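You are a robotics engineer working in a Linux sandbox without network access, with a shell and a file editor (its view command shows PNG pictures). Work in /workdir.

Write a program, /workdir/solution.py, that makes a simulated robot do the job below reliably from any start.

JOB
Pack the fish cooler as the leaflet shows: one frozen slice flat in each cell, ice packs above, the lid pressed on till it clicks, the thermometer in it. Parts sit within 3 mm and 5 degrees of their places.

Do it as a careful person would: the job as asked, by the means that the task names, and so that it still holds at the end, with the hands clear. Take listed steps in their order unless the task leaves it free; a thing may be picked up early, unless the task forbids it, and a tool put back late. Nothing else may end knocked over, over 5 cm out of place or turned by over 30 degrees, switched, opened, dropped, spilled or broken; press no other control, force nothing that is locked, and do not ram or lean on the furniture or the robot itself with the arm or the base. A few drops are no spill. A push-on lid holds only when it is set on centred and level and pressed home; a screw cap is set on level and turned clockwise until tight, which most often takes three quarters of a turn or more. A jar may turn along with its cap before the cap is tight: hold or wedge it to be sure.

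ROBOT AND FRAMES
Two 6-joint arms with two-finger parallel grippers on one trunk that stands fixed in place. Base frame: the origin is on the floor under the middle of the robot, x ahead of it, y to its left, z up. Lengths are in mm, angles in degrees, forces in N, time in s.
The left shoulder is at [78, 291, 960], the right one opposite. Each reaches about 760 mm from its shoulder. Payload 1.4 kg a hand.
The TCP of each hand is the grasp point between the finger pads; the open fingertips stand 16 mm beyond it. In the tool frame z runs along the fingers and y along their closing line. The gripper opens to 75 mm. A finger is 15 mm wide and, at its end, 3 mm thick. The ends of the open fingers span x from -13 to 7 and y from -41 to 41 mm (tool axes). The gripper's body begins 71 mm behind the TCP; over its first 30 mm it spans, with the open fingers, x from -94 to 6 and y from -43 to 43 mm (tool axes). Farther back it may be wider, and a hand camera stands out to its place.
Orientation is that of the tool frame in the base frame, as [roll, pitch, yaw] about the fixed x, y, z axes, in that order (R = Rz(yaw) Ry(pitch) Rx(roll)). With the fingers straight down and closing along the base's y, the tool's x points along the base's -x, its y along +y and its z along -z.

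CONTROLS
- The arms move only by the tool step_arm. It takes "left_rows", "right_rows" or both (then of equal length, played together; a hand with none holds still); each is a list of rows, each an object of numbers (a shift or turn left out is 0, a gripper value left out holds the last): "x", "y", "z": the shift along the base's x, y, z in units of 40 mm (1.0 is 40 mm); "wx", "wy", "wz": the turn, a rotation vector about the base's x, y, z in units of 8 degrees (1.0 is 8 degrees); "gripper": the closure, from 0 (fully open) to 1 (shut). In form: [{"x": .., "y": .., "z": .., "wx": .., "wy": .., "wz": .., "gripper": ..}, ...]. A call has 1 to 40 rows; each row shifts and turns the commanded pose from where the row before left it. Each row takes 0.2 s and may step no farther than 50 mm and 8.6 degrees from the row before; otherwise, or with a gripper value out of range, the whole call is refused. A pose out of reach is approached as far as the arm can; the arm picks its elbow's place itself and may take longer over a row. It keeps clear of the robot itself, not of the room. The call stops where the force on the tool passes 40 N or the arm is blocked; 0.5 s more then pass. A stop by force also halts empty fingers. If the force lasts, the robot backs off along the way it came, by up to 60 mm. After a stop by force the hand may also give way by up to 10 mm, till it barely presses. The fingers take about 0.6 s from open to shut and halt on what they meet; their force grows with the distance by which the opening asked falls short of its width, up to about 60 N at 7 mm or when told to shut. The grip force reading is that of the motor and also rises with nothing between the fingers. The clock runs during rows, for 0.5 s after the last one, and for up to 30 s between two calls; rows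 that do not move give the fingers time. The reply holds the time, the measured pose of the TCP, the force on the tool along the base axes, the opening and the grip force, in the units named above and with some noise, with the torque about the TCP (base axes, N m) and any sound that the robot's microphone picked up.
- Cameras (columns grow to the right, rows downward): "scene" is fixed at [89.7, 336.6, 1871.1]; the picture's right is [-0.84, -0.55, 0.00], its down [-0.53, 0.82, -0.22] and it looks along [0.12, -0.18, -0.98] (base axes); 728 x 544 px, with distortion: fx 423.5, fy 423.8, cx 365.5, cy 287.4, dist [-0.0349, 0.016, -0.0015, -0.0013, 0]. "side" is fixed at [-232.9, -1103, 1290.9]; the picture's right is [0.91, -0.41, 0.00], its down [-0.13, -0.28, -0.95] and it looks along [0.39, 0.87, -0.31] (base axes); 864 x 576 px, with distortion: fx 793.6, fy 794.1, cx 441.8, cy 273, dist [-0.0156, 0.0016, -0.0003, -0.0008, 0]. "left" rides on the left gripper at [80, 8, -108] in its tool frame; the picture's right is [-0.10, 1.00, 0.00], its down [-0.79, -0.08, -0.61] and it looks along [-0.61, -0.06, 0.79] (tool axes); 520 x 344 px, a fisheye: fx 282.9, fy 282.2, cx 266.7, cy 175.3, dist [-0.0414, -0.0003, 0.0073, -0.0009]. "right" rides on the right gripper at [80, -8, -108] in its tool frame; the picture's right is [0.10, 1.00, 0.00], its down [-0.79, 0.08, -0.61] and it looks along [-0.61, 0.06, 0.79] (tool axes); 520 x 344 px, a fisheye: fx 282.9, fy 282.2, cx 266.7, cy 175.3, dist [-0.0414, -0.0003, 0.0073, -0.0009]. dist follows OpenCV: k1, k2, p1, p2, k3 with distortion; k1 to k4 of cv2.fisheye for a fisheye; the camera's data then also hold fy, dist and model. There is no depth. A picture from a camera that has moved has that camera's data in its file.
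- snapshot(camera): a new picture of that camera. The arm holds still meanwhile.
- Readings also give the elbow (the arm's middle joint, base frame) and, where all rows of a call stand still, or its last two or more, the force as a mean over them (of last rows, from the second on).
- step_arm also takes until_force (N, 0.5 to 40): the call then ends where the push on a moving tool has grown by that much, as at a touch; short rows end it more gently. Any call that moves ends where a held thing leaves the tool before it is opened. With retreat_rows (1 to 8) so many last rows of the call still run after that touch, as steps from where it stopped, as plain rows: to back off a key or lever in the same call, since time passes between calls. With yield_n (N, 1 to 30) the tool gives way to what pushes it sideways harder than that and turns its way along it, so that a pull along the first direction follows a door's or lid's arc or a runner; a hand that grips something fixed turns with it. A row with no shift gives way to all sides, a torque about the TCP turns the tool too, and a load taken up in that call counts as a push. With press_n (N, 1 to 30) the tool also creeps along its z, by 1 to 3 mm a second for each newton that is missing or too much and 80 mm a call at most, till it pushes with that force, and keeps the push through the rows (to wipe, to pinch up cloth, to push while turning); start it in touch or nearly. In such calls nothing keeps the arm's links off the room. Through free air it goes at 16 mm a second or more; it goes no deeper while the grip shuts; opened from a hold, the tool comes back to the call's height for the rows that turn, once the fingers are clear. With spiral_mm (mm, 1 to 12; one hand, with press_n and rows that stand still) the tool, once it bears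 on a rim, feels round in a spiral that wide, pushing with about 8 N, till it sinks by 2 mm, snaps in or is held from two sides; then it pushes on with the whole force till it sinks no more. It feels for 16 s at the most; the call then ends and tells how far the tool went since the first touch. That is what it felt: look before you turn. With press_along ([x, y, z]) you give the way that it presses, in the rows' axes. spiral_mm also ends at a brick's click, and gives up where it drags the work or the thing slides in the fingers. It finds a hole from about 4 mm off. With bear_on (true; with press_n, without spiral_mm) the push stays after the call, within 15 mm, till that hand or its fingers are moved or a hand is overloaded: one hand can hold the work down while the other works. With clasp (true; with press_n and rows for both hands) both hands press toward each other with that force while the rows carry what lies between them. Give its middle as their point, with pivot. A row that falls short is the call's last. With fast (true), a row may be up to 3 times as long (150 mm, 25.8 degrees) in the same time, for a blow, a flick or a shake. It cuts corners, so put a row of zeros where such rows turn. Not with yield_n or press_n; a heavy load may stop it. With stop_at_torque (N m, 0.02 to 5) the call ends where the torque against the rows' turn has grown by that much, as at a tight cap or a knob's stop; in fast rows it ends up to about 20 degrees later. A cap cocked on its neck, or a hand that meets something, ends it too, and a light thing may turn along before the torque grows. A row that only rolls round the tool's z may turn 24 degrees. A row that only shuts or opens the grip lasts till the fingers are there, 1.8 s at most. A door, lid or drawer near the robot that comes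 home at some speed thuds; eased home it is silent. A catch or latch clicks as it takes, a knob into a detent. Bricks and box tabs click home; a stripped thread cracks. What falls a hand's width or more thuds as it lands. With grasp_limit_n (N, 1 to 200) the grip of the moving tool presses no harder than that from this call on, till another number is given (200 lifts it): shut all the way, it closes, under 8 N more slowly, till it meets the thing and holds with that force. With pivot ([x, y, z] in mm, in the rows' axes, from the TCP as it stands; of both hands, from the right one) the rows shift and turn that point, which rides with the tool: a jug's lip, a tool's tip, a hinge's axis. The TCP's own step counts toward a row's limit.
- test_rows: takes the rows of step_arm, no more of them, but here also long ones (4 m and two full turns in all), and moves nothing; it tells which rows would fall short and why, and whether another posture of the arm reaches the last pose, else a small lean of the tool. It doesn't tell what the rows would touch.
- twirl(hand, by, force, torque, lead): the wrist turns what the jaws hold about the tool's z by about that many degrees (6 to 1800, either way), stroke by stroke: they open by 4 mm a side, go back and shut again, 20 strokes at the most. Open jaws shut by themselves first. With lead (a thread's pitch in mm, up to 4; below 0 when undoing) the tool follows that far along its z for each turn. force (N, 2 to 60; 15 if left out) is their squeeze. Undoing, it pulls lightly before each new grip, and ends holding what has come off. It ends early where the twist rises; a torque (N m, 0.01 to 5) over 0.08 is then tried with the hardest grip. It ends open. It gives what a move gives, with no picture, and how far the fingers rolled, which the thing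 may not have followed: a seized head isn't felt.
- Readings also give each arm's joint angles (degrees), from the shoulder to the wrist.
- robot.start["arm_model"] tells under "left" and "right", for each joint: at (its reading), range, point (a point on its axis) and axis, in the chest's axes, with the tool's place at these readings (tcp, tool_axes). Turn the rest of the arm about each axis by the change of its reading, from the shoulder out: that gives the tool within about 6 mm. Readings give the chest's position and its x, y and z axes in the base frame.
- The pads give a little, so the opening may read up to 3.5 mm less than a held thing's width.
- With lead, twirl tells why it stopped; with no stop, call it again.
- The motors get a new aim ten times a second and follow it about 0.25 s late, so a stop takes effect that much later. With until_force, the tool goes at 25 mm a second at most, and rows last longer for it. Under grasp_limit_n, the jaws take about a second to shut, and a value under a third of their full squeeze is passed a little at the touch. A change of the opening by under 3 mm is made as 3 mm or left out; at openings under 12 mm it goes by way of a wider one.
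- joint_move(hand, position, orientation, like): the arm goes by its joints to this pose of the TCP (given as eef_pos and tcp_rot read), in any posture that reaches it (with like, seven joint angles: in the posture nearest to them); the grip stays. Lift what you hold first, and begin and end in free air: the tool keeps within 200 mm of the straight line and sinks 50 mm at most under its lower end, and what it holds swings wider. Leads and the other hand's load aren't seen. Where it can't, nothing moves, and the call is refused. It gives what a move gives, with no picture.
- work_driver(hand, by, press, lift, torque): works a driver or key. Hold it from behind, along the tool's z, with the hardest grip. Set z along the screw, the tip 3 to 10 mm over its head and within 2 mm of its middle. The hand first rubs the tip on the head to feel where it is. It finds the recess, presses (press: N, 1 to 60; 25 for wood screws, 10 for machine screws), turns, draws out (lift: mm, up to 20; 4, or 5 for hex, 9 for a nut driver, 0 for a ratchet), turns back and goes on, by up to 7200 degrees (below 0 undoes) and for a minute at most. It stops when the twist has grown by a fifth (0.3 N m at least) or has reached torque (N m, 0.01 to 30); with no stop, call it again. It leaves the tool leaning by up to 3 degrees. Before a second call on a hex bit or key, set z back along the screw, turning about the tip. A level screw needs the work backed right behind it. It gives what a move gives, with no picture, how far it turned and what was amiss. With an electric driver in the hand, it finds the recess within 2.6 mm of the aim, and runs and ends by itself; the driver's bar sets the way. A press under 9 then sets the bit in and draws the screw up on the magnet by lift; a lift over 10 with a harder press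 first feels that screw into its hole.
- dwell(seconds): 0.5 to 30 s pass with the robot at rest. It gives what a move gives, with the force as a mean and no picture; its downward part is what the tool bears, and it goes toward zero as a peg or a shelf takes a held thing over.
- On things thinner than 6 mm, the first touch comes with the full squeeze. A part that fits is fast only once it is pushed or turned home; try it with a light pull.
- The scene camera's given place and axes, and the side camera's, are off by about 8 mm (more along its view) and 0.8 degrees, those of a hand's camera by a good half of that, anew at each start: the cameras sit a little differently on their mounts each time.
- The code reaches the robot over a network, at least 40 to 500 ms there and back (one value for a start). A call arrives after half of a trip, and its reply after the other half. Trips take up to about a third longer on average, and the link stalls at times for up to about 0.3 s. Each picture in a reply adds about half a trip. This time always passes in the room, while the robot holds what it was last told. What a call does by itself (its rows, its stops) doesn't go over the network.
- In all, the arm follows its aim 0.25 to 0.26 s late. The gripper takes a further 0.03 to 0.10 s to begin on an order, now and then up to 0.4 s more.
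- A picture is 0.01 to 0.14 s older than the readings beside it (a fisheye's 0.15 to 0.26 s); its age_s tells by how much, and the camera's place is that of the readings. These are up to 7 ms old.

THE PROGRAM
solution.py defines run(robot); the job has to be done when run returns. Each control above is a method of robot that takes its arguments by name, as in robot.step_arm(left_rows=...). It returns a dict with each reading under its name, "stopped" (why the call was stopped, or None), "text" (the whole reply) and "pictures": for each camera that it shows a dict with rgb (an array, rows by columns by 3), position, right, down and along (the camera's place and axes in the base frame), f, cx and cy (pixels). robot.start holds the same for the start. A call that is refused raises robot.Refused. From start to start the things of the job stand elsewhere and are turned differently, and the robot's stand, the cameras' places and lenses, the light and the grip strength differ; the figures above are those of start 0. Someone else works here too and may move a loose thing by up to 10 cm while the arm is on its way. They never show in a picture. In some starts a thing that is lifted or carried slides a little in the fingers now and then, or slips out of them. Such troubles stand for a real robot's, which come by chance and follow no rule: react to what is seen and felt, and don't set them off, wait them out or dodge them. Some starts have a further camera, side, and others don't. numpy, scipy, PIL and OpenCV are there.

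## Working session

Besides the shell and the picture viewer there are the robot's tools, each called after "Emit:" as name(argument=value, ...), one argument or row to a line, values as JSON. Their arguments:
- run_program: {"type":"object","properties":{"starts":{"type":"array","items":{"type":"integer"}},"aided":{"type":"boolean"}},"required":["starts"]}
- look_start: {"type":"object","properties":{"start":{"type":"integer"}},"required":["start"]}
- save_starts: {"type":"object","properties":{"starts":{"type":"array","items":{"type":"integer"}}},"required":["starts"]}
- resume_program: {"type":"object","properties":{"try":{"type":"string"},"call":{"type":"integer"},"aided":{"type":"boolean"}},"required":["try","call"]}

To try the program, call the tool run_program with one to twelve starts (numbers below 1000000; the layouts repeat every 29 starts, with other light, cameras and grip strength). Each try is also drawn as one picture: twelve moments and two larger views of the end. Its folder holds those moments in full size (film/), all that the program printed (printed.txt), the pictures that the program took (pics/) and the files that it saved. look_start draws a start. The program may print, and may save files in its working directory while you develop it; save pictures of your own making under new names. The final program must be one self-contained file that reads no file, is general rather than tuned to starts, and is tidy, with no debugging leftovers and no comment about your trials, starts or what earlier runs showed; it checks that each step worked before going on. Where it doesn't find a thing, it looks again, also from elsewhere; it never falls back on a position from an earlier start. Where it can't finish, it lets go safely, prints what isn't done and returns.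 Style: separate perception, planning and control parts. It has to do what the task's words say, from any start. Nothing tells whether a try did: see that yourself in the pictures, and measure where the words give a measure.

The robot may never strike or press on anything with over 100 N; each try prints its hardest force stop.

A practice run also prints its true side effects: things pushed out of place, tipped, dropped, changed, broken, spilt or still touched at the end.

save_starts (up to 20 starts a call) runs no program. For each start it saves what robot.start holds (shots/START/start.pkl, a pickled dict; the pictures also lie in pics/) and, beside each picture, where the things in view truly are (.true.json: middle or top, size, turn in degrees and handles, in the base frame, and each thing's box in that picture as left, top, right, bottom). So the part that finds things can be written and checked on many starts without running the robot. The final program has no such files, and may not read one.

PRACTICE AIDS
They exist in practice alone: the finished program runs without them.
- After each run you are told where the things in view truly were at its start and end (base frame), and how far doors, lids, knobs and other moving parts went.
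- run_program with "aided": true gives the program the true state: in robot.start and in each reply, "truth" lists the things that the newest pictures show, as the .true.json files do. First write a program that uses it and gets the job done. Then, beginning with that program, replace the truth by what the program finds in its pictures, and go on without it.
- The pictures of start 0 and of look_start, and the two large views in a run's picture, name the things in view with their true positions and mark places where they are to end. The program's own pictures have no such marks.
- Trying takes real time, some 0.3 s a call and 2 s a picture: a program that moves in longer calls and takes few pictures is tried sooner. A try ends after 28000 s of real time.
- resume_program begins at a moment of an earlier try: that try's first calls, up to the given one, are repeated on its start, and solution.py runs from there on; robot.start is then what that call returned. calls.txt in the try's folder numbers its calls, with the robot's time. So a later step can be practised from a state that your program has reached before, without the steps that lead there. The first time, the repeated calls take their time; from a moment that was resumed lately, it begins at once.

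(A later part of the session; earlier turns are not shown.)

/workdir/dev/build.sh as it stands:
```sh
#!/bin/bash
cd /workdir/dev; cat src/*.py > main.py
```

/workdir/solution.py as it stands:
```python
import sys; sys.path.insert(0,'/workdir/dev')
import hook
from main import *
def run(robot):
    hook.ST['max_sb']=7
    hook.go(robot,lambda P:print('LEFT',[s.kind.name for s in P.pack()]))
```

```bash
cd /workdir/dev; cat src/d_plan.py; wc src/*
```

```text
@dataclass(eq=False)
class Step:
    """A step of the leaflet: where parts of one kind belong in the base's frame, and how they are set there."""
    kind: Kind
    seats: list
    stations: tuple     # heights over the seat at which the hand looks and corrects its aim
    drop: float         # height over the seat at which the part is let go; below zero it is borne down
    push: float         # how far past the seat the soft arm is sent to press the part home
    spread: float       # how far the fingers open to let go


FLOOR, LEDGE, RIM = 12.0, 36.0, 62.0
BAYS = (-76.7, 0.0, 76.7)
STEPS = (Step(LONG, [shift(z=FLOOR)], (56, 32), -1.5, 25, 11),
         Step(CROSS, [level(x, 0, FLOOR, 90) for x in (-38.5, 38.5)], (55,), -1.5, 25, 11),
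         Step(SLICE, [level(x, y, FLOOR, 90) for x in BAYS for y in (-37.6, 37.6)], (55,), 2.5, 0, 4.5),
         Step(ICE, [level(x, 0, LEDGE, 90) for x in BAYS], (32,), 0, 0, 5),
         Step(LID, [shift(z=60)], (12,), 1, 0, 15),
         Step(THERMOMETER, [level(0, 0, 59.3, 37)], (24,), -1.5, 30, 7))
TRAVEL_HEIGHT = 885.0


def evasion(kind, pose, back):
    """How far ahead a carried part has to go to keep off the trunk, and off the leaflet that leans at the back."""
    x, _, z = apply(pose, kind.corners()).T
    return max(PLATFORM_EDGE[0] + 25 - x.min(), min(0.0, (back + .55 * (z - TABLE) - x).min()))


def varied(kind, misses):
    """How a divider's aim is changed after so many misses: swung about its held end, or slid lengthwise."""
    swing, slide = ((0, 0), (0, 0), (.8, 0), (-.8, 0), (0, 2), (0, -2))[misses % 6 if kind in DIVIDERS else 0]
    return shift(slide - kind.size[0] / 2) @ turn("z", swing) @ shift(kind.size[0] / 2)


def tucked(kind, end, past, height):
    """A part over its seat with one end dipped; that end's foot is so high, and so far past its place."""
    half = kind.size[0] / 2
    return shift(end * (half + past), 0, height) @ turn("y", 7 * end) @ shift(-end * half)


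@dataclass(eq=False)
class Grasp:
    """A way to hold a part: the tool's pose in the part's frame, and what the fingers meet there."""
    tool: np.ndarray
    tilt: float
    width: float
    opening: float
    force: float
    cost: float
    fits_cooler: bool


def tool_at(x, y, tip_height, yaw, tilt):
    """The tool pose with the fingertips at a point; tilted fingers point away from the camera's side."""
    return level(x, y, tip_height, yaw) @ turn("y", -tilt) @ DOWN @ shift(-1.5, 0, -16)


def grasp_family(tips, yaws, tilts, best_tilt, width, opening, force, cost=0.0, fits_cooler=True):
    return [Grasp(turn("z", flip) @ tool_at(*tips, yaw, tilt), tilt, width, opening, force,
                  cost + abs(tilt - best_tilt) / 8, fits_cooler) for flip in (0, 180) for yaw in yaws for tilt in tilts]


GRASPS = {
    BASE: grasp_family((0, 81, 47), (0, 180), (0, 15), 0, 12, 34, 45)
    + grasp_family((120, 0, 47), (90, -90), (0, 15), 0, 12, 34, 45),
    LONG: grasp_family((-56, 0, 9), (0,), (0, 8, 16), 0, 3, 22, 60),
    CROSS: grasp_family((-18, 0, 27), (0,), (0, 8, 16, 24), 4, 3, 22, 60),
    SLICE: grasp_family((0, 0, 11), (0,), (-8, 0, 4, 10, 15, 20, 24, 28), 12, 50, 66, 20)
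    + grasp_family((0, 0, 7), (0,), (-16, 36), 12, 50, 66, 20, 2, False)
    + grasp_family((0, 0, 7), (90,), (-24, -16, -8, 0, 12, 24), 12, 62, 75, 20, 5, False),
    ICE: grasp_family((-3, 0, 7.5), (0,), (0, 8, 15, 22, 30, 38), 16, 56, 72, 30)
    + grasp_family((-30, 0, 5), (0,), (30, 38, 46), 16, 56, 72, 50, 3, False),
    LID: grasp_family((56.3, 0, 21.5), (90, -90), (0, 8, 15, 22, 30, 36), 10, 56, 72, 45),
    THERMOMETER: [grasp for askew in (-60, -30, 0, 30, 60, 90) for grasp in
                  grasp_family((0, 0, 19), (askew - 37,), (-8, 0, 8, 16, 24), 6, 35, 52, 25, abs(askew) / 30)],
}


def suits_seat(kind, grasp, seat):
    """Whether the fingers' slanted backs and fronts keep off the cooler's rim at that seat."""
    backs_to_wall = kind is SLICE and (seat @ grasp.tool)[1, 0] * seat[1, 3] < 0
    return grasp.fits_cooler and (grasp.tilt >= 10 or not backs_to_wall)


def strain(model, tool):
    """A cost for working at this pose and above it; infinite where the arm cannot."""
    leeway, clearance = model.room(tool)
    for rise in (35, TRAVEL_HEIGHT - tool[2, 3]) if leeway > 2 else ():
        leeway, clearance = np.minimum((leeway, clearance), np.add(model.room(shift(z=rise) @ tool), 2))
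    if leeway <= 2 or clearance < -9:
        return math.inf
    return max(0.0, 14 - leeway) / 4 + max(0.0, 14 - clearance) * .1 + max(0.0, 4 - clearance) * .7


def finger_room(part, grasp, others):
    """Whether the open fingers come down beside the part without meeting a neighbour."""
    tips = part.pose @ grasp.tool @ shift(z=16)
    sweep = Kind("fingers", (24, grasp.opening + 12, 0), [])
    return not any(overlap(sweep, levelled(tips), other.kind, other.pose) for other in others if other is not part)


@dataclass
class Move:
    """One hand takes one part to a goal: in the base's frame if it is a seat's, else on the table."""
    cost: float
    hand: str
    part: Part
    grasp: Grasp
    goal: np.ndarray
    seat: int = None


def picks_for(models, part, others):
    """Cost, hand and grasp of each way to take a part, the easiest first."""
    picks = [(grasp.cost + 2 * model.setbacks[grasp] + strain(model, part.pose @ grasp.tool), hand, grasp)
             for grasp in GRASPS[part.kind] for hand, model in models.items()]
    return sorted(((cost + (0 if finger_room(part, grasp, others) else 6), hand, grasp)
                   for cost, hand, grasp in picks if cost < math.inf), key=lambda pick: pick[0])


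def placings_for(models, kind, base, seats):
    """Cost, goal and seat of each way to set a part in the cooler, by hand and grasp."""
    placings = {}
    for index, seat in seats.items():
        for goal in (seat, seat @ turn("z", 180)):
            for grasp in GRASPS[kind]:
                for hand, model in models.items():
                    cost = strain(model, base @ goal @ grasp.tool) if suits_seat(kind, grasp, goal) else math.inf
                    if cost < math.inf:
                        placings.setdefault((hand, grasp), []).append((cost, goal, index))
    return placings


def direct_moves(models, part, others, placings, base):
    return [Move(cost + more + abs(yaw_of(inverse(part.pose) @ base @ goal)) / 90, hand, part, grasp, goal, seat)
            for cost, hand, grasp in picks_for(models, part, others)
            for more, goal, seat in placings.get((hand, grasp), ())]


def free_places(part, others, ground):
    """Level poses for a part within the ground's outline, with room for the fingers on both sides."""
    roomy = Kind("room", (part.kind.size[0] + 8, part.kind.size[1] + 40, 0), [])
    for x in np.arange(ground[:, 0].min() + 20, ground[:, 0].max(), 16):
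        for y in np.arange(ground[:, 1].min() + 20, ground[:, 1].max(), 16):
            for yaw in range(0, 180, 20):
                pose = level(x, y, TRAY, yaw)
                inside = all(cv2.pointPolygonTest(ground, (float(a), float(b)), True) > -4
                             for a, b, _ in apply(pose, part.kind.corners()[:4]))
                if inside and not any(overlap(roomy, pose, other.kind, other.pose) for other in others
                                      if other is not part):
                    yield pose


def relay_move(models, part, others, placings, ground):
    """The best move of a part to a place on its tray from which a hand can take it to a seat."""
    best, least = None, math.inf
    picks = picks_for(models, part, others)
    for pose in sorted(free_places(part, others, ground), key=lambda pose: apart(pose, part.pose)) if picks else ():
        if picks[0][0] + apart(pose, part.pose) / 200 > least:
            break
        onward = min(grasp.cost + strain(models[hand], pose @ grasp.tool) + min(way[0] for way in ways)
                     for (hand, grasp), ways in placings.items())
        for cost, hand, grasp in picks:
            for goal in (pose, pose @ turn("z", 180)):
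                total = cost + onward + apart(goal, part.pose) / 200 + abs(yaw_of(inverse(part.pose) @ goal)) / 120
                if total < least:
                    total += strain(models[hand], goal @ grasp.tool)
                    if total < least:
                        best, least = Move(total, hand, part, grasp, goal), total
    return best


def next_move(models, choice, others, base, seats, ground):
    """The best move of one of some parts to a seat, hard seats first; failing that, a relay on the way there."""
    placings = placings_for(models, choice[0].kind, base, seats) if choice else {}
    moves = [move for part in choice for move in direct_moves(models, part, others, placings, base)]
    if moves:
        served = {move.seat: {other.part for other in moves if other.seat == move.seat} for move in moves}
        return min(moves, key=lambda move: move.cost + 2 * len(served[move.seat]))
    for part in sorted(choice, key=lambda part: -part.pose[1, 3]):
        move = relay_move(models, part, others, placings, ground) if placings and part.kind in (SLICE, ICE) else None
        if move is not None:
            return move
    return None


def base_cost(model, base):
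    """How hard the hardest seat is for that arm to serve, with the cooler standing there."""
    worst = 0.0
    for step in STEPS:
        for seat in step.seats:
            ways = placings_for({model.hand: model}, step.kind, base, {0: seat})
            worst = max(worst, min((grasp.cost + way[0] for (_, grasp), goals in ways.items() for way in goals),
                                   default=math.inf))
    return worst


def cooler_move(model, base, others):
    """The shortest slide of the cooler to where the arm serves its seats with ease; None if it stands well."""
    best, least = None, base_cost(model, base.pose)
    for distance in range(20, 141, 20):
        goal = shift(-distance if base.pose[0, 3] > 420 else distance) @ base.pose
        if least <= 2.6 or any(overlap(BASE, goal, other.kind, other.pose, -3) for other in others):
            break
        grips = [(grasp.cost + strain(model, base.pose @ grasp.tool) + strain(model, goal @ grasp.tool)
                  + abs((goal @ grasp.tool)[1, 3] - goal[1, 3]) / 20, grasp) for grasp in GRASPS[BASE]]
        cost, grasp = min(grips, key=lambda grip: grip[0])
        there = base_cost(model, goal)
        if cost < math.inf and there < least - .3:
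            best, least = Move(cost, model.hand, base, grasp, goal), there
    return best


  108   403  3140 src/a_head.py
  605  4169 31457 src/b_perc.py
  207  1261 10364 src/c_kin.py
  213  1535 10596 src/d_plan.py
  774  4052 35846 src/e_ctrl.py
 1907 11420 91403 total
```

```bash
cd /workdir/dev; sed -n '1,400p' src/e_ctrl.py
```

```text
# ======================================================================================================
# Control
# ======================================================================================================

SNUG = 0.4      # the share of the allowed misfit beyond which a slice or an ice pack is corrected
STILL = {"x": 0.0}


class Setback(Exception):
    """A step went wrong in a way that another attempt may mend."""


class Link:
    """The robot, the newest readings that it gave, and the number of clicks that it has heard."""

    def __init__(self, robot):
        self.robot, self.reply, self.clicks = robot, robot.start, 0

    def step(self, hand, rows, **options):
        """Plays rows for one hand; returns why they were cut short, if they were."""
        try:
            self.reply = self.robot.step_arm(**{hand + "_rows": rows}, **options)
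        except self.robot.Refused as refusal:
            return f"refused: {refusal}"
        self._listen(self.reply)
        return self.reply["stopped"] or ("out of reach" if "out of reach" in self.reply["text"] else None)

    def snapshot(self, camera):
        reply = self.robot.snapshot(camera=camera)
        self._listen(reply)
        return reply["pictures"][camera]

    def _listen(self, reply):
        self.clicks += bool(re.search(r"heard:.*(click|snap)", reply.get("text", "")))


@dataclass
class Load:
    """A held part: its pose in the tool frame, how it was taken and where from."""
    kind: Kind
    pose: np.ndarray
    grasp: Grasp
    origin: np.ndarray


@dataclass
class Sitter:
    """A part on its seat: its pose in the seat's frame, the hand and grasp that set it there, and its checks.

    The lead is how far past the seat it is slid, to make up for what earlier slides fell short by.
    """
    offset: np.ndarray
    hand: str
    tool: np.ndarray
    checked: bool = False
    slides: int = 0
    lead: tuple = (0.0, 0.0)

    def wants_sliding(self, kind):
        allowed = SNUG + .04 * self.slides + .1 * (kind is ICE)
        return kind in (SLICE, ICE) and self.slides < 8 and allowed < misfit(kind, self.offset) < math.inf


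class Arm:
    """One arm, moved by where its hand truly is. Its soft joints are followed up by the readings."""

    def __init__(self, link, hand):
        self.link, self.hand = link, hand
        self.command = self.reading()
        self.bias = np.zeros(6)
        self.picture = link.reply["pictures"][hand]
        self.model = ArmModel(hand, inverse(self.command) @ stated_pose(self.picture))
        self.load, self.back = None, math.inf

    def reading(self):
        rotation = Rotation.from_euler("xyz", self.link.reply[self.hand + "_tcp_rot"], degrees=True)
        return frame(rotation.as_matrix(), self.link.reply[self.hand + "_eef_pos"])

    def pose(self):
        return self.model.true_pose(self.reading())

    def opening(self):
        return self.link.reply[self.hand + "_grip_width"]

    def holds(self):
        return self.load is not None and self.opening() > .4 * self.load.grasp.width

    def lag(self):
        """How much higher the hand stays than it would in free air: a measure of what bears it up."""
        return self.reading()[2, 3] + self.bias[2] - self.command[2, 3]

    def error(self, target):
        return gap(self.reading(), self.model.reading_for(target))

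    def aim(self, goal):
        """The tool pose that puts the held part at a goal."""
        return goal @ inverse(self.load.pose)

    # ---- Moving

    def _play(self, commands, stride):
        rows = []
        for command in commands:
            step = gap(self.command, command)
            count = max(1, math.ceil(norm(step[:3]) / stride), math.ceil(norm(step[3:]) / 8))
            row = step / count / (40, 40, 40, 8, 8, 8)
            rows += [dict(zip(("x", "y", "z", "wx", "wy", "wz"), map(float, row)))] * count
            self.command = command
        rows.append(STILL)
        for first in range(0, len(rows), 40):
            reason = self.link.step(self.hand, rows[first:first + 40])
            if reason:
                self._halt(reason)
        self._check_load()

    def _halt(self, reason):
        self.command = self.reading() if "now the measured" in reason else moved(self.reading(), self.bias)
        if "left the tool" in reason:
            self.link.step(self.hand, [STILL] * 4)
        raise Setback(f"the {self.hand} hand was stopped ({reason})")

    def _check_load(self):
        if self.load is not None and not self.holds():
            raise Setback(f"the {self.load.kind.name} has slipped out of the fingers")

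    def _way(self, targets):
        """Readings along straight lines through true poses, turning the way that suits the wrist."""
        readings, way = [self.reading()] + [self.model.reading_for(target) for target in targets], []
        for start, end in zip(readings, readings[1:]):
            first, last = joints_for(self.hand, start), joints_for(self.hand, end)
            line = end[:3, 3] - start[:3, 3]
            count = max(1, math.ceil(norm(line) / 34), math.ceil(abs(last - first)[[0, 4, 5]].max() / 7))
            way += [frame(forward(self.hand, first + share * (last - first))[:3, :3], start[:3, 3] + share * line)
                    for share in np.arange(1, count) / count] + [end]
        return way

    def _follow(self, way, stride):
        self._play([moved(pose, self.bias) for pose in way], stride)
        behind = gap(self.reading(), self.command) - self.bias
        if norm(behind[:3]) > 30:
            self._halt("far off its course")
        self.bias += .25 * np.clip(behind, -8, 8)

    def move(self, *targets, stride=36):
        """Goes straight through true poses in free air."""
        self._follow(self._way(targets), stride)

    def travel(self, target):
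        """Goes to a pose by way of the travelling height, and round the trunk."""
        here = self.pose()
        stops = [shift(z=max(0.0, TRAVEL_HEIGHT - pose[2, 3])) @ pose for pose in (here, target)]
        if apart(here, target) < 90 and norm(gap(here, target)[3:]) < 25 and here[2, 3] > TRAVEL_HEIGHT - 30:
            stops = []
        *way, end = self._way(stops + [target])
        self._follow([nearest_allowed(self.hand, shift(self._evasion(self.model.true_pose(pose))) @ pose)
                      for pose in way] + [end], 36)

    def _evasion(self, pose):
        return 0.0 if self.load is None else evasion(self.load.kind, pose @ self.load.pose, self.back)

    def rise(self, height, stride=12):
        """Goes straight up from where the hand is, giving up any push."""
        self.move(shift(z=height) @ self.pose(), stride=stride)

    def nudge(self, step, stride=10):
        self._play([moved(self.command, step)], stride)

    def settle(self, target, within=0.7, tries=7):
        """Makes up for the joints' friction and sag until the hand is at the target."""
        for _ in range(tries):
            error = self.error(target)
            if norm(error[:2]) < within and abs(error[2]) < 2 * within and norm(error[3:]) < .6 * within:
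                return
            self.nudge(.85 * error)
        if norm(self.error(target)[:3]) > 6:
            raise Setback(f"the {self.hand} hand does not get to its place")

    def lower(self, target, stride=6.0):
        """Comes down to the target in short, corrected steps; returns how far above it the hand was held up."""
        free, steer = None, np.zeros(2)
        for _ in range(30):
            error, height = self.error(target), self.reading()[2, 3]
            if error[2] > -.6:
                break
            drop = min(stride, max(.3 - error[2], 1.5))
            aside = np.clip(steer + .7 * error[:2], -7, 7) - steer
            steer += aside
            self.nudge(np.r_[aside, -drop, .7 * error[3:]])
            free = self.lag() if free is None or height - self.reading()[2, 3] > .6 * drop else free
            if self.lag() > free + 9:
                break
        return -self.error(target)[2]

    def press(self, depth):
        """Presses down by sending the soft arm that far past what it rests on, or until a click."""
        clicks = self.link.clicks
        for _ in range(int(depth / 8) + 3):
            if self.lag() > depth or self.link.clicks > clicks:
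                break
            self.nudge(np.r_[0, 0, -8, 0, 0, 0], 8)

    def ease(self):
        """Gives up a downward push, in shrinking steps so that the hand does not spring up."""
        for _ in range(4):
            if self.lag() > 7:
                self.nudge(np.r_[0, 0, .65 * (self.lag() - 2), 0, 0, 0], 6)

    def drag(self, change):
        """Sets the fingertips lightly on what lies just below them, moves it in its plane, and eases off."""
        slack = gap(self.reading(), self.command)
        for _ in range(10):
            if gap(self.reading(), self.command)[2] > slack[2] - 5:
                self.nudge(np.r_[0, 0, -2, 0, 0, 0])
        target = change @ self.pose()
        for _ in range(24):
            error = self.error(target)
            there = norm(error[:2]) < .5
            if there and abs(error[5]) < .7:
                break
            stride = np.clip(norm(error[:2]), 0 if there else 1.2, 3)
            self.nudge(np.r_[stride * unit(error[:2]), 0, 0, 0, .8 * error[5]])
        self._play([moved(self.reading(), slack)], 15)

    def grip(self, opening, force=None):
        options = {} if force is None else {"grasp_limit_n": force}
        if force is not None or abs(opening - self.opening()) > 1.5:
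            self.link.step(self.hand, [{"gripper": float(np.clip(1 - opening / 75, 0, 1))}], **options)
        if force is not None or self.opening() < min(opening, 75) - 1.5:
            self.link.step(self.hand, [STILL] * 3)

    def let_go(self, spread):
        self.load = None
        self.ease()
        self.grip(self.opening() + spread)
        self.move(shift(z=12) @ self.pose(), shift(z=55) @ self.pose(), stride=12)

    # ---- Looking

    def _view(self, pose):
        view = View(self.picture, pose)
        view.cover_hand(self.model.mount(), self.opening())
        return view

    def look(self, at_load=True):
        """A view from the hand. What it holds is measured in it, and then ruled out of it."""
        self.picture = self.link.snapshot(self.hand)
        tool = self.model.true_pose(stated_pose(self.picture) @ inverse(self.model.stated_mount))
        view = self._view(tool @ self.model.mount())
        if self.load is not None and at_load:
            pose = held_pose(view, self.load.kind, tool, tool @ self.load.pose)
            if pose is None:
                raise Setback(f"the {self.load.kind.name} is not seen in the fingers")
            self.load.pose = inverse(tool) @ pose
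        self._cover_load(view)
        view.cover_trunk()
        return view

    def _cover_load(self, view):
        if self.load is not None:
            view.cover(apply(inverse(self.model.mount()) @ self.load.pose, self.load.kind.corners(1)))

    def _has_room(self, pose):
        leeway, clearance = self.model.room(pose)
        hangs_low = self.load is not None and apply(pose @ self.load.pose, self.load.kind.corners())[:, 2].min() < 838
        return leeway > 2 and clearance > 4 and not hangs_low and self._evasion(pose) == 0

    def viewpoint(self, tool, part, lowest, base=None):
        """A pose, turned like the tool, that shows as much of a part as can be, and that share.

        For a part in the cooler, its base has to show as well. The long divider is then looked at from its side,
        as from within its plane a raised end does not show.
        """
        view = self._view(np.eye(4))
        self._cover_load(view)
        points, more = part.marks(), (base or part).marks()
        least_slant = .5 if base and part.kind is LONG else 0
        best, best_merit = (None, 0.0), -math.inf
        for depth in range(70, 211, 20):
            for ahead in range(-80, 61, 20):
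                for aside in range(-160, 161, 40):
                    pose = frame(tool[:3, :3], points.mean(0) - tool[:3, :3] @ (ahead, aside, depth))
                    view.pose = pose @ self.model.mount()
                    _, y, z = (inverse(part.pose) @ view.pose)[:3, 3]
                    shown = view.share_shown(points) * (abs(y) >= least_slant * z)
                    merit = .7 * shown + .3 * view.share_shown(more) - norm(pose[:3, 3] - tool[:3, 3]) / 700
                    if merit > best_merit and pose[2, 3] >= lowest and self._has_room(pose):
                        best, best_merit = (pose, shown), merit
        return best

    def look_at(self, part, tool=None, lowest=TRAVEL_HEIGHT - 10, base=None):
        """Goes to where a part shows well, with the hand turned like the tool or as suits the arm, and looks."""
        x, y = part.pose[:2, 3]
        bearing = math.degrees(math.atan2(y - 300 * SIDES[self.hand], x - 60))
        tools = [tool_at(x, y, 860, bearing + roll, tilt) for roll in (0, -30, 30) for tilt in (10, 30, -10, 45)]
        best, most = None, 0.0
        for turned in tools if tool is None else [tool] + tools:
            pose, shown = self.viewpoint(turned, part, lowest, base)
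            best, most = (pose, shown) if shown > most + .1 else (best, most)
            if most > (.4 if self.load else .6):
                break
        if best is None:
            raise Setback(f"the {self.hand} hand finds no place to look at the {part.kind.name} from")
        self.travel(best)
        return self.look(at_load=self.load is not None and self.load.kind not in DIVIDERS)


class Packer:
    """Takes the leaflet's steps one by one, and keeps track of where everything is."""
    PARKS = ((190, 500, 990), (210, 170, 990))
    SWEEP = [shift(x, y) for y in range(620, -400, -200) for x in (300, 500)]

    def __init__(self, robot):
        self.link = Link(robot)
        self.arms = {hand: Arm(self.link, hand) for hand in SIDES}
        self.models = {hand: arm.model for hand, arm in self.arms.items()}
        self.base, self.parts, self.ground = None, [], None
        self.sitting = {step.kind.name: {} for step in STEPS}
        self.lost_at, self.clicks_before, self.attempts = None, 0, Counter()

    # ---- Getting to know the table and the arms

    def park(self, hand, index=0):
        x, y, z = self.PARKS[index]
        target = level(x, y * SIDES[hand], z, 0) @ turn("y", -10) @ DOWN
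        if apart(self.arms[hand].pose(), target) > 30:
            self.arms[hand].travel(target)

    def use(self, hand):
        """One arm, with the other out of its way."""
        self.park("left" if hand == "right" else "right")
        return self.arms[hand]

    def overhead_views(self):
        views = []
        for index in (1, 0):
            for hand in SIDES:
                self.park(hand, index)
            views.append(View(self.link.snapshot("scene")))
        return views

    def glance(self, place):
        """A wide view of the table around a place, from the nearer hand."""
        arm = self.use("left" if place[1, 3] > 20 else "right")
        arm.grip(75)
        return arm.look_at(Part(BASE, levelled(place, TABLE - 40)))

    def find_parts(self):
        """Finds enough of the parts to steer by: from overhead, and failing that from the hands."""
        def enough():
            count = Counter(part.kind for part in parts)
            return count[BASE] and count[SLICE] + count[ICE] >= 4

        parts = survey([View(self.link.robot.start["pictures"]["scene"])] + self.overhead_views())
        if not enough():
            parts += survey([self.glance(place) for place in self.SWEEP], parts)
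        if not enough():
            raise Setback("the cooler and its contents are not seen")
        self.base = next(part for part in parts if part.kind is BASE)
        self.parts = [part for part in parts if part is not self.base]
        for arm in self.arms.values():
            arm.back = self.base.pose[0, 3] + 125

    def calibrate(self, hand):
        """Learns how the arm and its camera deviate, from pictures of the parts in many postures."""
        arm = self.use(hand)
        landmarks = [self.base] + [part for part in self.parts if part.kind in (LID, ICE, SLICE)]
        calibration = Calibration(ArmModel(hand, arm.model.stated_mount), landmarks)
        arm.model = self.models[hand] = calibration.model
        for target, tool in calibration_tour(hand, landmarks):
            pose, _ = arm.viewpoint(tool, target, 865)
            if pose is not None:
                arm.travel(pose)
                arm.look()
                calibration.add(arm.picture, arm.opening(), target)
        if calibration.pictures < 4:
            raise Setback(f"the {hand} hand does not see the parts where the fixed camera does")
        for index, part in enumerate(landmarks):
            part.pose = calibration.landmark(index)

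    def prepare(self):
        self.find_parts()
        for hand in ("right", "left"):
            self.calibrate(hand)
        for step in STEPS:
            self.look_for(step.kind)
        for part in self.parts:
            if part.kind is THERMOMETER:
                self.sight(self.use("left").look_at(part), part)
        corners = [apply(part.pose, part.kind.corners()[:4]) for part in self.parts if part.kind in (SLICE, ICE)]
        self.ground = cv2.convexHull(np.vstack(corners)[:, :2].astype(np.float32))[:, 0]
        return True

    # ---- Finding things

    def packed(self):
        return [Part(step.kind, self.base.pose @ step.seats[index] @ sitter.offset)
                for step in STEPS for index, sitter in self.sitting[step.kind.name].items()]

    def look_alikes(self, kind):
        """What might be mistaken for a loose part of that kind."""
```

```bash
cd /workdir/dev; sed -n '401,$p' src/e_ctrl.py
```

```text
        return ([part for part in self.packed() if part.kind is kind]
                + [part for part in self.parts if {kind, part.kind} == set(DIVIDERS)])

    def sight(self, view, part, least_seen=.3):
        """Updates a part's pose from a picture, also if it has been moved; tells whether it is there."""
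        others = [other for other in self.parts if other is not part and other.kind is part.kind]
        pose = locate(view, part, others + self.look_alikes(part.kind), least_seen)
        if pose is not None:
            part.pose = pose
        return pose is not None

    def forget(self, part):
        """Drops what is known of a part, so that it is looked for anew, first around its last place."""
        self.parts = [other for other in self.parts if other is not part]
        self.lost_at = part.pose

    def sight_cooler(self, arm, tool=None):
        view = arm.look_at(self.base, tool)
        if not self.sight(view, self.base, .2):
            found = survey(self.overhead_views(), kinds=[self.base.kind]) if arm.load is None else []
            if found:
                self.base.pose = aligned(found[0].pose, self.base.pose)
            raise Setback("the cooler is not where it was")
        return view

    def look_for(self, kind):
        """Looks for missing parts of a kind: where one was lost, from overhead, then all over the table."""
        def missing():
            return sum(part.kind is kind for part in self.parts + self.packed()) < kind.count

        def look_round(place):
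            for pose in scour(self.glance(place), kind, place, self.parts + [self.base]):
                if not any(same_spot(kind, pose, part.pose) for part in self.look_alikes(kind)):
                    self.parts = [part for part in self.parts
                                  if not (part.kind is kind and same_spot(kind, pose, part.pose))]
                    self.parts += [Part(kind, pose)] if missing() else []

        if self.lost_at is not None and missing():
            look_round(self.lost_at)
        self.lost_at = None
        if missing():
            self.parts += survey(self.overhead_views(), self.parts + self.packed(), [kind])
        for place in self.SWEEP:
            if missing():
                look_round(place)

    # ---- Picking and placing

    def take_hold(self, arm, part, grasp):
        """Closes the fingers on a part; returns its pose in the tool frame."""
        kind, expected = part.kind, part.pose
        narrow = part.cramped or not finger_room(part, grasp, self.parts)
        arm.grip(grasp.width + 7 if narrow else grasp.opening)
        view = arm.look_at(part, part.pose @ grasp.tool, part.pose[2, 3] + kind.size[2] + 60)
        if not self.sight(view, part):
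            self.forget(part)
            raise Setback(f"the {kind.name} is not where it was")
        change = gap(expected, part.pose)
        if norm(change[:2]) > 25 or abs(change[5]) > 25 or strain(arm.model, part.pose @ grasp.tool) == math.inf:
            raise Setback(f"the {kind.name} does not lie as expected")
        clearance = kind.size[2] - (grasp.tool @ shift(z=16))[2, 3] + 10
        arm.move(shift(z=clearance) @ part.pose @ grasp.tool)
        arm.settle(shift(z=clearance) @ part.pose @ grasp.tool, 1.5)
        view = arm.look()
        if view.share_shown(part.marks()) > .3 and not sharpen(view, part):
            raise Setback(f"the {kind.name} is not under the hand")
        target = part.pose @ grasp.tool
        arm.settle(shift(z=clearance - 4) @ target, 1.0)
        if arm.lower(target) > 3:
            part.cramped = not narrow
            raise Setback(f"the fingers do not come down beside the {kind.name}")
        arm.settle(target, .8, 3)
        arm.grip(0, grasp.force)
        if not max(grasp.width - 4.5, 1) < arm.opening() < grasp.width + 3:
            closed = arm.opening()
            arm.grip(grasp.opening)
            self.forget(part)
            raise Setback(f"the fingers closed to {closed} mm on the {kind.name}")
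        slip = gap(target, arm.pose())[:3]
        slip -= target[:3, 1] * (slip @ target[:3, 1])
        return inverse(shift(*slip) @ target) @ part.pose

    def pick(self, arm, part, grasp):
        held = self.take_hold(arm, part, grasp)
        arm.load = Load(part.kind, held, grasp, levelled(arm.pose() @ held, part.pose[2, 3]))
        self.parts.remove(part)
        grasped_at = arm.pose()[2, 3]
        arm.rise(50, 8)
        if arm.pose()[2, 3] < grasped_at + 22:
            raise Setback(f"the {part.kind.name} does not come free")

    def place(self, arm, step, goal):
        """Sets the held part on a seat, correcting the aim by sight on the way down."""
        def target(height):
            return arm.aim(shift(z=height) @ self.base.pose @ goal)

        self.sight_cooler(arm, target(0))
        if strain(arm.model, target(0)) == math.inf:
            raise Setback(f"the {step.kind.name}'s place is out of reach")
        felt_higher = self.level_out(arm, goal) if step.kind in DIVIDERS else 0
        self.clicks_before = self.link.clicks
        arm.travel(target(step.stations[0] + 8))
        for height in step.stations:
            if arm.lower(target(height + 2), 12) > 4:
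                raise Setback(f"the {step.kind.name} is held up above its place")
            arm.settle(target(height + 2), 1.0)
            view = arm.look(at_load=height == step.stations[0])
            if step.kind is not LID and not sharpen(view, self.base):
                raise Setback("the cooler is not under the hand")
            arm.settle(target(height))
        if step.kind is ICE:
            self.tuck_in(arm, self.base.pose @ goal)
        if step.kind is THERMOMETER:
            self.find_hole(arm, goal, view.pose[:3, 3])
        if not step.push and arm.lower(target(step.drop + 3), 8) < 3:
            arm.settle(target(step.drop + 2), tries=4)
        if arm.lower(target(step.drop), 4) < 12 and step.push:
            arm.press(step.push)
            arm.ease()
        if -arm.error(target(max(step.drop, 0)))[2] - felt_higher > (6.5 if step.kind is THERMOMETER else 3.5):
            raise Setback(f"the {step.kind.name} does not go down into its place")

    def level_out(self, arm, goal):
        """Stands a divider on the cooler's rim, which makes it level in the fingers and tells how they hold it.

        Returns how much higher than reckoned the hand then is, as far as that may be the arm's own error.
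        """
        wall = (BASE.size[1] if arm.load.kind is LONG else BASE.size[0]) / 2 - 6
        rim = min((self.base.pose @ level(0, 0, RIM, yaw_of(goal)) @ shift(y=y) for y in (-wall, wall)),
                  key=lambda rim: strain(arm.model, arm.aim(rim)))
        arm.travel(arm.aim(shift(z=45) @ rim))
        arm.settle(arm.aim(shift(z=42) @ rim), 1.5)
        arm.lower(arm.aim(shift(z=-12) @ rim), 7)
        arm.press(25)
        arm.ease()
        higher = -arm.error(arm.aim(rim))[2]
        arm.rise(30)
        if abs(higher) > 11:
            raise Setback(f"the {arm.load.kind.name} does not stand on the rim")
        arm.load.pose = arm.load.pose @ shift(z=np.clip(higher, -3, 3) - higher)
        return np.clip(higher, -3, 3)

    def find_hole(self, arm, goal, eye):
        """Lowers the thermometer into the lid. Where its tip meets the lid instead, that tells how far along
        the line of sight the hole truly is; failing that, it is tried round about."""
        def target(height):
            return arm.aim(shift(*around, height) @ self.base.pose @ goal)

        sight = apply(self.base.pose @ goal, (0, 0, STEM)) - eye
        ahead = unit(sight[:2])
        aside = np.array([-ahead[1], ahead[0]])
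        for attempt, around in enumerate(2.5 * np.array([0 * ahead, 0 * ahead, ahead, -ahead, aside, -aside])):
            arm.settle(target(STEM + 6))
            above = arm.lower(target(6), 4) + 6
            if above < 8:
                return
            if attempt == 0:
                self.base.pose = shift(*sight * (above + .5 - STEM) / sight[2]) @ self.base.pose
            arm.nudge(np.r_[0, 0, arm.lag() + 8, 0, 0, 0])
        raise Setback("the thermometer does not find its hole")

    @staticmethod
    def tuck_in(arm, seat):
        """Dips one end of a pack that barely fits into the cooler, and lets it down along that wall."""
        def target(end, past, height):
            return arm.aim(seat @ tucked(arm.load.kind, end, past, height))

        end = min((1, -1), key=lambda end: strain(arm.model, target(end, 0, 3)) + 2 * target(end, 0, 3)[2, 2])
        arm.move(target(end, -5, 32), stride=8)
        arm.settle(target(end, -5, 32), 1.5)
        for past, height in ((-5, 19), (2, 3)):
            arm.settle(target(end, past, 32 if past < 0 else 19), 1.0, 3)
            if arm.lower(target(end, past, height), 7) > 4:
                raise Setback(f"the {arm.load.kind.name} catches on the rim")

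    def put_down(self, arm, goal):
        """Sets the held part down outside the cooler; a divider has to find its slot in the rack."""
        arm.travel(arm.aim(shift(z=35) @ goal))
        try:
            arm.look()
        except Setback:
            self.lost_at = goal
        for aside in (0, -1, 1, -2, 2, -3, 3) if arm.load.kind in DIVIDERS else (0,):
            arm.settle(arm.aim(goal @ shift(0, aside, 20)))
            if arm.lower(arm.aim(goal @ shift(0, aside, -4)), 6) < 8:
                break
        self.parts.append(Part(arm.load.kind, goal))
        arm.let_go(12)

    def slide_cooler(self):
        """Slides the cooler by its wall to where all of it is within easy reach."""
        move = cooler_move(self.models["left"], self.base, self.parts) if self.base.kind is BASE else None
        if move is not None:
            arm = self.use("left")
            held = inverse(self.take_hold(arm, self.base, move.grasp))
            arm.move(shift(*gap(self.base.pose, move.goal)[:2]) @ self.base.pose @ held, stride=5)
            self.base.pose = levelled(arm.pose() @ inverse(held), self.base.pose[2, 3])
            arm.let_go(16)
            self.sight_cooler(arm)
        return True

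    def carry(self, step):
        """Takes one part of this step to a free seat, or on its way there."""
        kind, sitting = step.kind, self.sitting[step.kind.name]
        self.look_for(kind)
        choice = [part for part in self.parts if part.kind is kind]
        choice = [part for part in choice if part.meets(self.base)] or choice
        seats = {index: seat for index, seat in enumerate(step.seats) if index not in sitting}
        move = next_move(self.models, choice, self.parts, self.base.pose, seats, self.ground)
        if move is None:
            self.slide_cooler()
            raise Setback(f"there is no {kind.name} within reach")
        try:
            self.perform(step, move)
        except Setback:
            self.models[move.hand].setbacks[move.grasp] += 1
            raise

    def perform(self, step, move):
        """Carries out a move. Once the last seat of a step is taken, all of its parts are to be checked anew."""
        arm = self.use(move.hand)
        self.pick(arm, move.part, move.grasp)
        if move.seat is None:
            self.put_down(arm, move.goal)
            return
        for attempts_left in (3, 2, 1, 0):
            goal = move.goal @ varied(step.kind, self.attempts[step.kind.name, move.seat])
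            self.attempts[step.kind.name, move.seat] += 1
            try:
                self.place(arm, step, goal)
                break
            except Setback as setback:
                if not attempts_left or not arm.holds():
                    raise
                print(f"Setback: {setback}.")
        sitting = self.sitting[step.kind.name]
        sitting[move.seat] = Sitter(np.eye(4), move.hand, move.goal @ move.grasp.tool)
        if len(sitting) == len(step.seats):
            for sitter in sitting.values():
                sitter.checked = False
        arm.let_go(step.spread)

    def tidy(self):
        """Frees and raises the hands after a setback."""
        for arm in self.arms.values():
            if arm.holds():
                self.put_down(arm, arm.load.origin)
            elif arm.load is not None:
                self.lost_at, arm.load = arm.pose(), None
            if arm.pose()[2, 3] < TRAVEL_HEIGHT - 80:
                arm.rise(TRAVEL_HEIGHT - 20 - arm.pose()[2, 3])

    # ---- Checking and correcting

    def examine(self, step, index):
        """Measures how a part sits on its seat, and once more from higher up if that leaves a doubt."""
        sitter, seat, offsets = self.sitting[step.kind.name][index], step.seats[index], []
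        arm = self.use(sitter.hand)
        arm.grip(75)
        for lowest in (TRAVEL_HEIGHT - 20, TRAVEL_HEIGHT + 20):
            view = arm.look_at(Part(step.kind, self.base.pose @ seat), self.base.pose @ sitter.tool, lowest, self.base)
            if not self.sight(view, self.base, .2):
                self.sight_cooler(arm)
                continue
            offset = seat_offset(view, step.kind, self.base, seat, sitter.offset)
            offsets += [] if offset is None else [offset]
            if offsets and misfit(step.kind, offsets[-1]) < SNUG:
                break
        if offsets:
            sitter.offset, sitter.checked = min(offsets, key=lambda offset: misfit(step.kind, offset)), True
        else:
            self.lost_at = self.base.pose @ seat
            del self.sitting[step.kind.name][index]

    def slide(self, step, index):
        """Corrects a flat part that lies a little off its seat, with the fingertips on its top."""
        arm, sitter = self.use("left"), self.sitting[step.kind.name][index]
        goal = self.base.pose @ step.seats[index]
        touches = [tool_at(0, 0, step.kind.size[2], yaw, tilt) for yaw in (0, 180) for tilt in (0, 10, 20, 30)]
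        touch = min(touches, key=lambda touch: strain(arm.model, goal @ touch) + 3 * touch[2, 2])
        if sitter.slides:
            sitter.lead = np.clip(sitter.lead - .6 * sitter.offset[:2, 3] * (step.kind is SLICE, 1), -3, 3)
        sitter.checked, sitter.slides = False, sitter.slides + 1
        arm.grip(26)
        arm.travel(shift(z=45) @ goal @ sitter.offset @ touch)
        sharpen(arm.look(), self.base)
        goal = self.base.pose @ step.seats[index]
        start = goal @ levelled(sitter.offset, 0)
        arm.settle(shift(z=40) @ start @ touch, 1.5)
        arm.lower(shift(z=5) @ start @ touch, 8)
        arm.drag(shift(*.3 * unit(gap(start, goal)[:2])) @ goal @ shift(*sitter.lead) @ inverse(start))
        arm.nudge(np.r_[0, 0, 8, 0, 0, 0], 4)
        arm.rise(45)

    def close(self, step):
        """Presses on the middle of the lid until it clicks; if it will not, it has to be set on anew."""
        arm, sitting = self.use("left"), self.sitting[LID.name]
        lid = Part(LID, self.base.pose @ step.seats[0])
        touches = [tool_at(0, 0, LID_TOP, yaw, tilt) for yaw in (0, 90, 180, 270) for tilt in (0, 10, 20)]
        touch = min(touches, key=lambda touch: strain(arm.model, lid.pose @ touch) + 20 * touch[2, 2])
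        arm.grip(30)
        if not self.sight(arm.look_at(lid, lid.pose @ touch), lid):
            self.lost_at = lid.pose
            sitting.clear()
            return
        arm.move(shift(z=30) @ lid.pose @ touch)
        arm.settle(shift(z=25) @ lid.pose @ touch, 1.5)
        arm.lower(shift(z=-2) @ lid.pose @ touch, 9)
        arm.press(60 if self.link.clicks == self.clicks_before else 40)
        arm.ease()
        arm.rise(45)
        if self.link.clicks == self.clicks_before:
            self.parts.append(lid)
            sitting.clear()
            raise Setback("the lid does not click")
        sitting[0].checked = True
        self.base = Part(CLOSED, levelled(lid.pose, self.base.pose[2, 3]))

    def advance(self, step):
        """Does the next thing that this step needs; tells whether it is complete."""
        sitting = self.sitting[step.kind.name]
        for index in [index for index in sitting if not sitting[index].checked]:
            self.close(step) if step.kind is LID else self.examine(step, index)
        for index, sitter in list(sitting.items()):
            if sitter.wants_sliding(step.kind):
                self.slide(step, index)
                return False
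            if misfit(step.kind, sitter.offset) > 1:
                self.parts.append(Part(step.kind, self.base.pose @ step.seats[index] @ sitting.pop(index).offset))
        if len(sitting) == len(step.seats):
            return True
        self.carry(step)
        return False

    def persist(self, attempt, tries):
        """Repeats an attempt until it reports success, mending setbacks in between unless they never end."""
        in_a_row = 0
        for _ in range(tries):
            try:
                self.tidy()
                if attempt():
                    return True
                in_a_row = 0
            except Setback as setback:
                print(f"Setback: {setback}.")
                in_a_row += 1
                if in_a_row == 10:
                    break
        return False

    def withdraw(self):
        """Lets go of whatever is held and takes the hands clear."""
        def park_both():
            for hand in SIDES:
                self.park(hand)
            return True
        self.persist(park_both, 4)

    def pack(self):
        """Does the job as far as it can; returns the steps that are not done."""
        left = list(STEPS)
        try:
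            if self.persist(self.prepare, 3):
                self.persist(self.slide_cooler, 3)
                while left and self.persist(lambda: self.advance(left[0]), 12 * len(left[0].seats) + 4):
                    left.pop(0)
        finally:
            self.withdraw()
        return left


def run(robot):
    left = Packer(robot).pack()
    print("Not done: " + ", ".join(step.kind.name for step in left) + "." if left else "The cooler is packed.")
```

```bash
cd /workdir/dev; ./build.sh; cp main.py /workdir/solution.py; cp main.py /tmp/main_044.py; python3 -c "
import ast,sys; ast.parse(open('/workdir/solution.py').read()); print('ok')"; cat ev.py
```

```text
ok
"""end check from numbers: lines 'name; bx by byaw; x y [yaw], ...' for the slices and ice packs"""
import sys,numpy as np
for l in sys.stdin:
    if not l.strip(): continue
    n,b,sl,ic=l.split(';'); bx,by,a=map(float,b.split()); a=np.radians(a); R=np.array([[np.cos(a),np.sin(a)],[-np.sin(a),np.cos(a)]])
    out=[]
    for txt,seats in ((sl,[(x,y) for x in(-76.7,0,76.7) for y in(-37.6,37.6)]),(ic,[(x,0) for x in(-76.7,0,76.7)])):
        P=(np.array(txt.split(),float).reshape(-1,2)-(bx,by))@R.T
        D=np.linalg.norm(P[:,None]-np.array(seats)[None],axis=2); out.append(' '.join('%.1f'%d for d in D.min(1))+(' DUP' if len(set(D.argmin(1)))<len(P) else ''))
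    print(n,'slices',out[0],'| ice',out[1])
```

Emit:
run_program(
  starts=[1000,1012,1017,1028],
)

```text
start 1000: the program ran to its end; ended at 1367 s after 912 calls; force stops 0; side effects: none; picture: runs/044_start1000/film.png
truly, at the start (base frame, mm): blue cooler base middle [458.0, 107.0, 771.0], turned -91.0 degrees; long divider middle [382.0, 430.0, 756.0], turned -90.0 degrees; cross divider middle [342.0, 475.0, 765.0], turned -90.0 degrees; cross divider middle [302.0, 475.0, 765.0], turned -90.0 degrees; frozen fish slice middle [302.0, -96.0, 753.0], turned -81.0 degrees; frozen fish slice middle [303.0, -188.0, 753.0], turned -95.0 degrees; frozen fish slice middle [305.0, -280.0, 753.0], turned -86.0 degrees; frozen fish slice middle [385.0, -94.0, 753.0], turned -98.0 degrees; frozen fish slice middle [387.0, -186.0, 753.0], turned -84.0 degrees; frozen fish slice middle [389.0, -278.0, 753.0], turned 87.0 degrees; ice pack middle [515.0, -92.0, 754.0], turned -89.0 degrees; ice pack middle [517.0, -184.0, 754.0], turned -89.0 degrees; ice pack middle [519.0, -276.0, 754.0], turned -89.0 degrees; round thermometer middle [322.0, 340.0, 761.0], turned -90.0 degrees; white cooler lid middle [510.0, 430.0, 762.0], turned -90.0 degrees; right fish tray middle [430.0, -185.0, 745.0], turned -89.0 degrees
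truly, at the end (base frame, mm): blue cooler base middle [458.0, 105.0, 771.0], turned -91.0 degrees; long divider middle [458.0, 105.0, 764.0], turned 89.0 degrees; cross divider middle [459.0, 144.0, 773.0], turned 179.0 degrees; cross divider middle [457.0, 67.0, 773.0], turned 179.0 degrees; frozen fish slice middle [496.0, 104.0, 761.0], turned -92.0 degrees; frozen fish slice middle [422.0, 183.0, 761.0], turned -92.0 degrees; frozen fish slice middle [417.0, 30.0, 761.0], turned -91.0 degrees; frozen fish slice middle [499.0, 180.0, 761.0], turned -91.0 degrees; frozen fish slice middle [419.0, 106.0, 761.0], turned -91.0 degrees; frozen fish slice middle [493.0, 29.0, 761.0], turned 88.0 degrees; ice pack middle [461.0, 182.0, 786.0], turned -92.0 degrees; ice pack middle [455.0, 28.0, 786.0], turned -91.0 degrees; ice pack middle [458.0, 106.0, 786.0], turned -91.0 degrees; round thermometer middle [459.0, 105.0, 813.0], turned -92.0 degrees; white cooler lid middle [458.0, 105.0, 816.0], turned -91.0 degrees; left fish tray middle [442.0, 430.0, 752.0], turned -90.0 degrees
The cooler is packed.

start 1012: the program ran to its end; ended at 1581 s after 1282 calls; force stops 0; side effects: none; picture: runs/044_start1012/film.png
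truly, at the start (base frame, mm): blue cooler base middle [576.0, 71.0, 771.0], turned -88.0 degrees; long divider middle [471.0, 376.0, 756.0], turned -86.0 degrees; cross divider middle [428.0, 418.0, 765.0], turned -86.0 degrees; cross divider middle [388.0, 416.0, 765.0], turned -86.0 degrees; frozen fish slice middle [406.0, -130.0, 753.0], turned -84.0 degrees; frozen fish slice middle [403.0, -222.0, 753.0], turned -98.0 degrees; frozen fish slice middle [400.0, -314.0, 753.0], turned -89.0 degrees; frozen fish slice middle [489.0, -133.0, 753.0], turned -101.0 degrees; frozen fish slice middle [486.0, -225.0, 753.0], turned -87.0 degrees; frozen fish slice middle [483.0, -316.0, 753.0], turned 84.0 degrees; ice pack middle [619.0, -137.0, 754.0], turned -92.0 degrees; ice pack middle [616.0, -229.0, 754.0], turned -92.0 degrees; ice pack middle [613.0, -321.0, 754.0], turned -92.0 degrees; round thermometer middle [417.0, 282.0, 761.0], turned -86.0 degrees; white cooler lid middle [599.0, 384.0, 762.0], turned -86.0 degrees; right fish tray middle [529.0, -226.0, 745.0], turned -92.0 degrees
truly, at the end (base frame, mm): blue cooler base middle [495.0, 77.0, 771.0], turned -89.0 degrees; long divider middle [495.0, 76.0, 764.0], turned -89.0 degrees; cross divider middle [496.0, 39.0, 773.0], turned -179.0 degrees; cross divider middle [494.0, 116.0, 773.0], turned -179.0 degrees; frozen fish slice middle [533.0, 77.0, 761.0], turned -89.0 degrees; frozen fish slice middle [532.0, 155.0, 761.0], turned -88.0 degrees; frozen fish slice middle [456.0, 152.0, 761.0], turned -89.0 degrees; frozen fish slice middle [455.0, 75.0, 761.0], turned -89.0 degrees; frozen fish slice middle [533.0, 0.0, 761.0], turned -88.0 degrees; frozen fish slice middle [458.0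, 0.0, 761.0], turned 91.0 degrees; ice pack middle [495.0, 77.0, 786.0], turned -89.0 degrees; ice pack middle [492.0, 153.0, 786.0], turned -88.0 degrees; ice pack middle [497.0, -1.0, 786.0], turned -89.0 degrees; round thermometer middle [496.0, 76.0, 814.0], turned -90.0 degrees; white cooler lid middle [495.0, 76.0, 817.0], turned -89.0 degrees; left fish tray middle [531.0, 380.0, 752.0], turned -86.0 degrees
Setback: the slice is not under the hand.
Setback: the slice does not lie as expected.
The cooler is packed.

start 1017: the program ran to its end; ended at 1494 s after 1189 calls; force stops 0; side effects: none; picture: runs/044_start1017/film.png
truly, at the start (base frame, mm): blue cooler base middle [488.0, 119.0, 771.0], turned -79.0 degrees; long divider middle [370.0, 430.0, 756.0], turned -91.0 degrees; cross divider middle [331.0, 475.0, 765.0], turned -91.0 degrees; cross divider middle [291.0, 476.0, 765.0], turned -91.0 degrees; frozen fish slice middle [291.0, -98.0, 753.0], turned -81.0 degrees; frozen fish slice middle [292.0, -190.0, 753.0], turned -95.0 degrees; frozen fish slice middle [293.0, -282.0, 753.0], turned -86.0 degrees; frozen fish slice middle [374.0, -97.0, 753.0], turned -98.0 degrees; frozen fish slice middle [375.0, -189.0, 753.0], turned -84.0 degrees; frozen fish slice middle [376.0, -280.0, 753.0], turned 87.0 degrees; ice pack middle [504.0, -95.0, 754.0], turned -89.0 degrees; ice pack middle [505.0, -187.0, 754.0], turned -89.0 degrees; ice pack middle [506.0, -279.0, 754.0], turned -89.0 degrees; round thermometer middle [308.0, 341.0, 761.0], turned -91.0 degrees; white cooler lid middle [498.0, 427.0, 762.0], turned -91.0 degrees; right fish tray middle [418.0, -188.0, 745.0], turned -89.0 degrees
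truly, at the end (base frame, mm): blue cooler base middle [484.0, 118.0, 771.0], turned -78.0 degrees; long divider middle [483.0, 118.0, 764.0], turned 102.0 degrees; cross divider middle [492.0, 80.0, 773.0], turned -168.0 degrees; cross divider middle [476.0, 156.0, 773.0], turned -168.0 degrees; frozen fish slice middle [504.0, 200.0, 761.0], turned -78.0 degrees; frozen fish slice middle [447.0, 111.0, 761.0], turned -78.0 degrees; frozen fish slice middle [430.0, 184.0, 761.0], turned -78.0 degrees; frozen fish slice middle [537.0, 52.0, 761.0], turned -78.0 degrees; frozen fish slice middle [520.0, 127.0, 761.0], turned -77.0 degrees; frozen fish slice middle [462.0, 35.0, 761.0], turned 101.0 degrees; ice pack middle [482.0, 119.0, 786.0], turned -78.0 degrees; ice pack middle [498.0, 44.0, 786.0], turned -78.0 degrees; ice pack middle [469.0, 192.0, 786.0], turned -78.0 degrees; round thermometer middle [484.0, 117.0, 814.0], turned -78.0 degrees; white cooler lid middle [484.0, 117.0, 817.0], turned -78.0 degrees; left fish tray middle [430.0, 428.0, 752.0], turned -91.0 degrees
Setback: the slice is not under the hand.
Setback: the slice does not lie as expected.
The cooler is packed.

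start 1028: the program ran to its end; ended at 1387 s after 1033 calls; force stops 0; side effects: none; picture: runs/044_start1028/film.png
truly, at the start (base frame, mm): blue cooler base middle [476.0, 66.0, 771.0], turned -94.0 degrees; long divider middle [361.0, 411.0, 756.0], turned -91.0 degrees; cross divider middle [322.0, 457.0, 765.0], turned -91.0 degrees; cross divider middle [282.0, 458.0, 765.0], turned -91.0 degrees; frozen fish slice middle [311.0, -139.0, 753.0], turned -84.0 degrees; frozen fish slice middle [307.0, -231.0, 753.0], turned -98.0 degrees; frozen fish slice middle [304.0, -323.0, 753.0], turned -89.0 degrees; frozen fish slice middle [393.0, -142.0, 753.0], turned -101.0 degrees; frozen fish slice middle [381.0, -245.0, 753.0], turned -9.0 degrees; frozen fish slice middle [387.0, -325.0, 753.0], turned 84.0 degrees; ice pack middle [524.0, -147.0, 754.0], turned -92.0 degrees; ice pack middle [520.0, -239.0, 754.0], turned -92.0 degrees; ice pack middle [517.0, -330.0, 754.0], turned -92.0 degrees; round thermometer middle [299.0, 322.0, 761.0], turned -91.0 degrees; white cooler lid middle [489.0, 408.0, 762.0], turned -91.0 degrees; right fish tray middle [433.0, -235.0, 745.0], turned -92.0 degrees
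truly, at the end (base frame, mm): blue cooler base middle [475.0, 67.0, 771.0], turned -94.0 degrees; long divider middle [475.0, 67.0, 764.0], turned 86.0 degrees; cross divider middle [479.0, 106.0, 773.0], turned 176.0 degrees; cross divider middle [472.0, 28.0, 773.0], turned 176.0 degrees; frozen fish slice middle [518.0, 142.0, 761.0], turned -93.0 degrees; frozen fish slice middle [433.0, -7.0, 761.0], turned -94.0 degrees; frozen fish slice middle [441.0, 145.0, 761.0], turned -94.0 degrees; frozen fish slice middle [512.0, 65.0, 761.0], turned -94.0 degrees; frozen fish slice middle [437.0, 69.0, 761.0], turned -94.0 degrees; frozen fish slice middle [507.0, -11.0, 761.0], turned 87.0 degrees; ice pack middle [476.0, 67.0, 786.0], turned -94.0 degrees; ice pack middle [469.0, -9.0, 786.0], turned -93.0 degrees; round thermometer middle [475.0, 66.0, 813.0], turned -94.0 degrees; white cooler lid middle [475.0, 67.0, 816.0], turned -94.0 degrees; left fish tray middle [420.0, 409.0, 752.0], turned -91.0 degrees; right fish tray middle [433.0, -235.0, 745.0], turned -92.0 degrees
Setback: the long divider does not go down into its place.
Setback: the slice is not under the hand.
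Setback: the slice does not lie as expected.
The cooler is packed.
```

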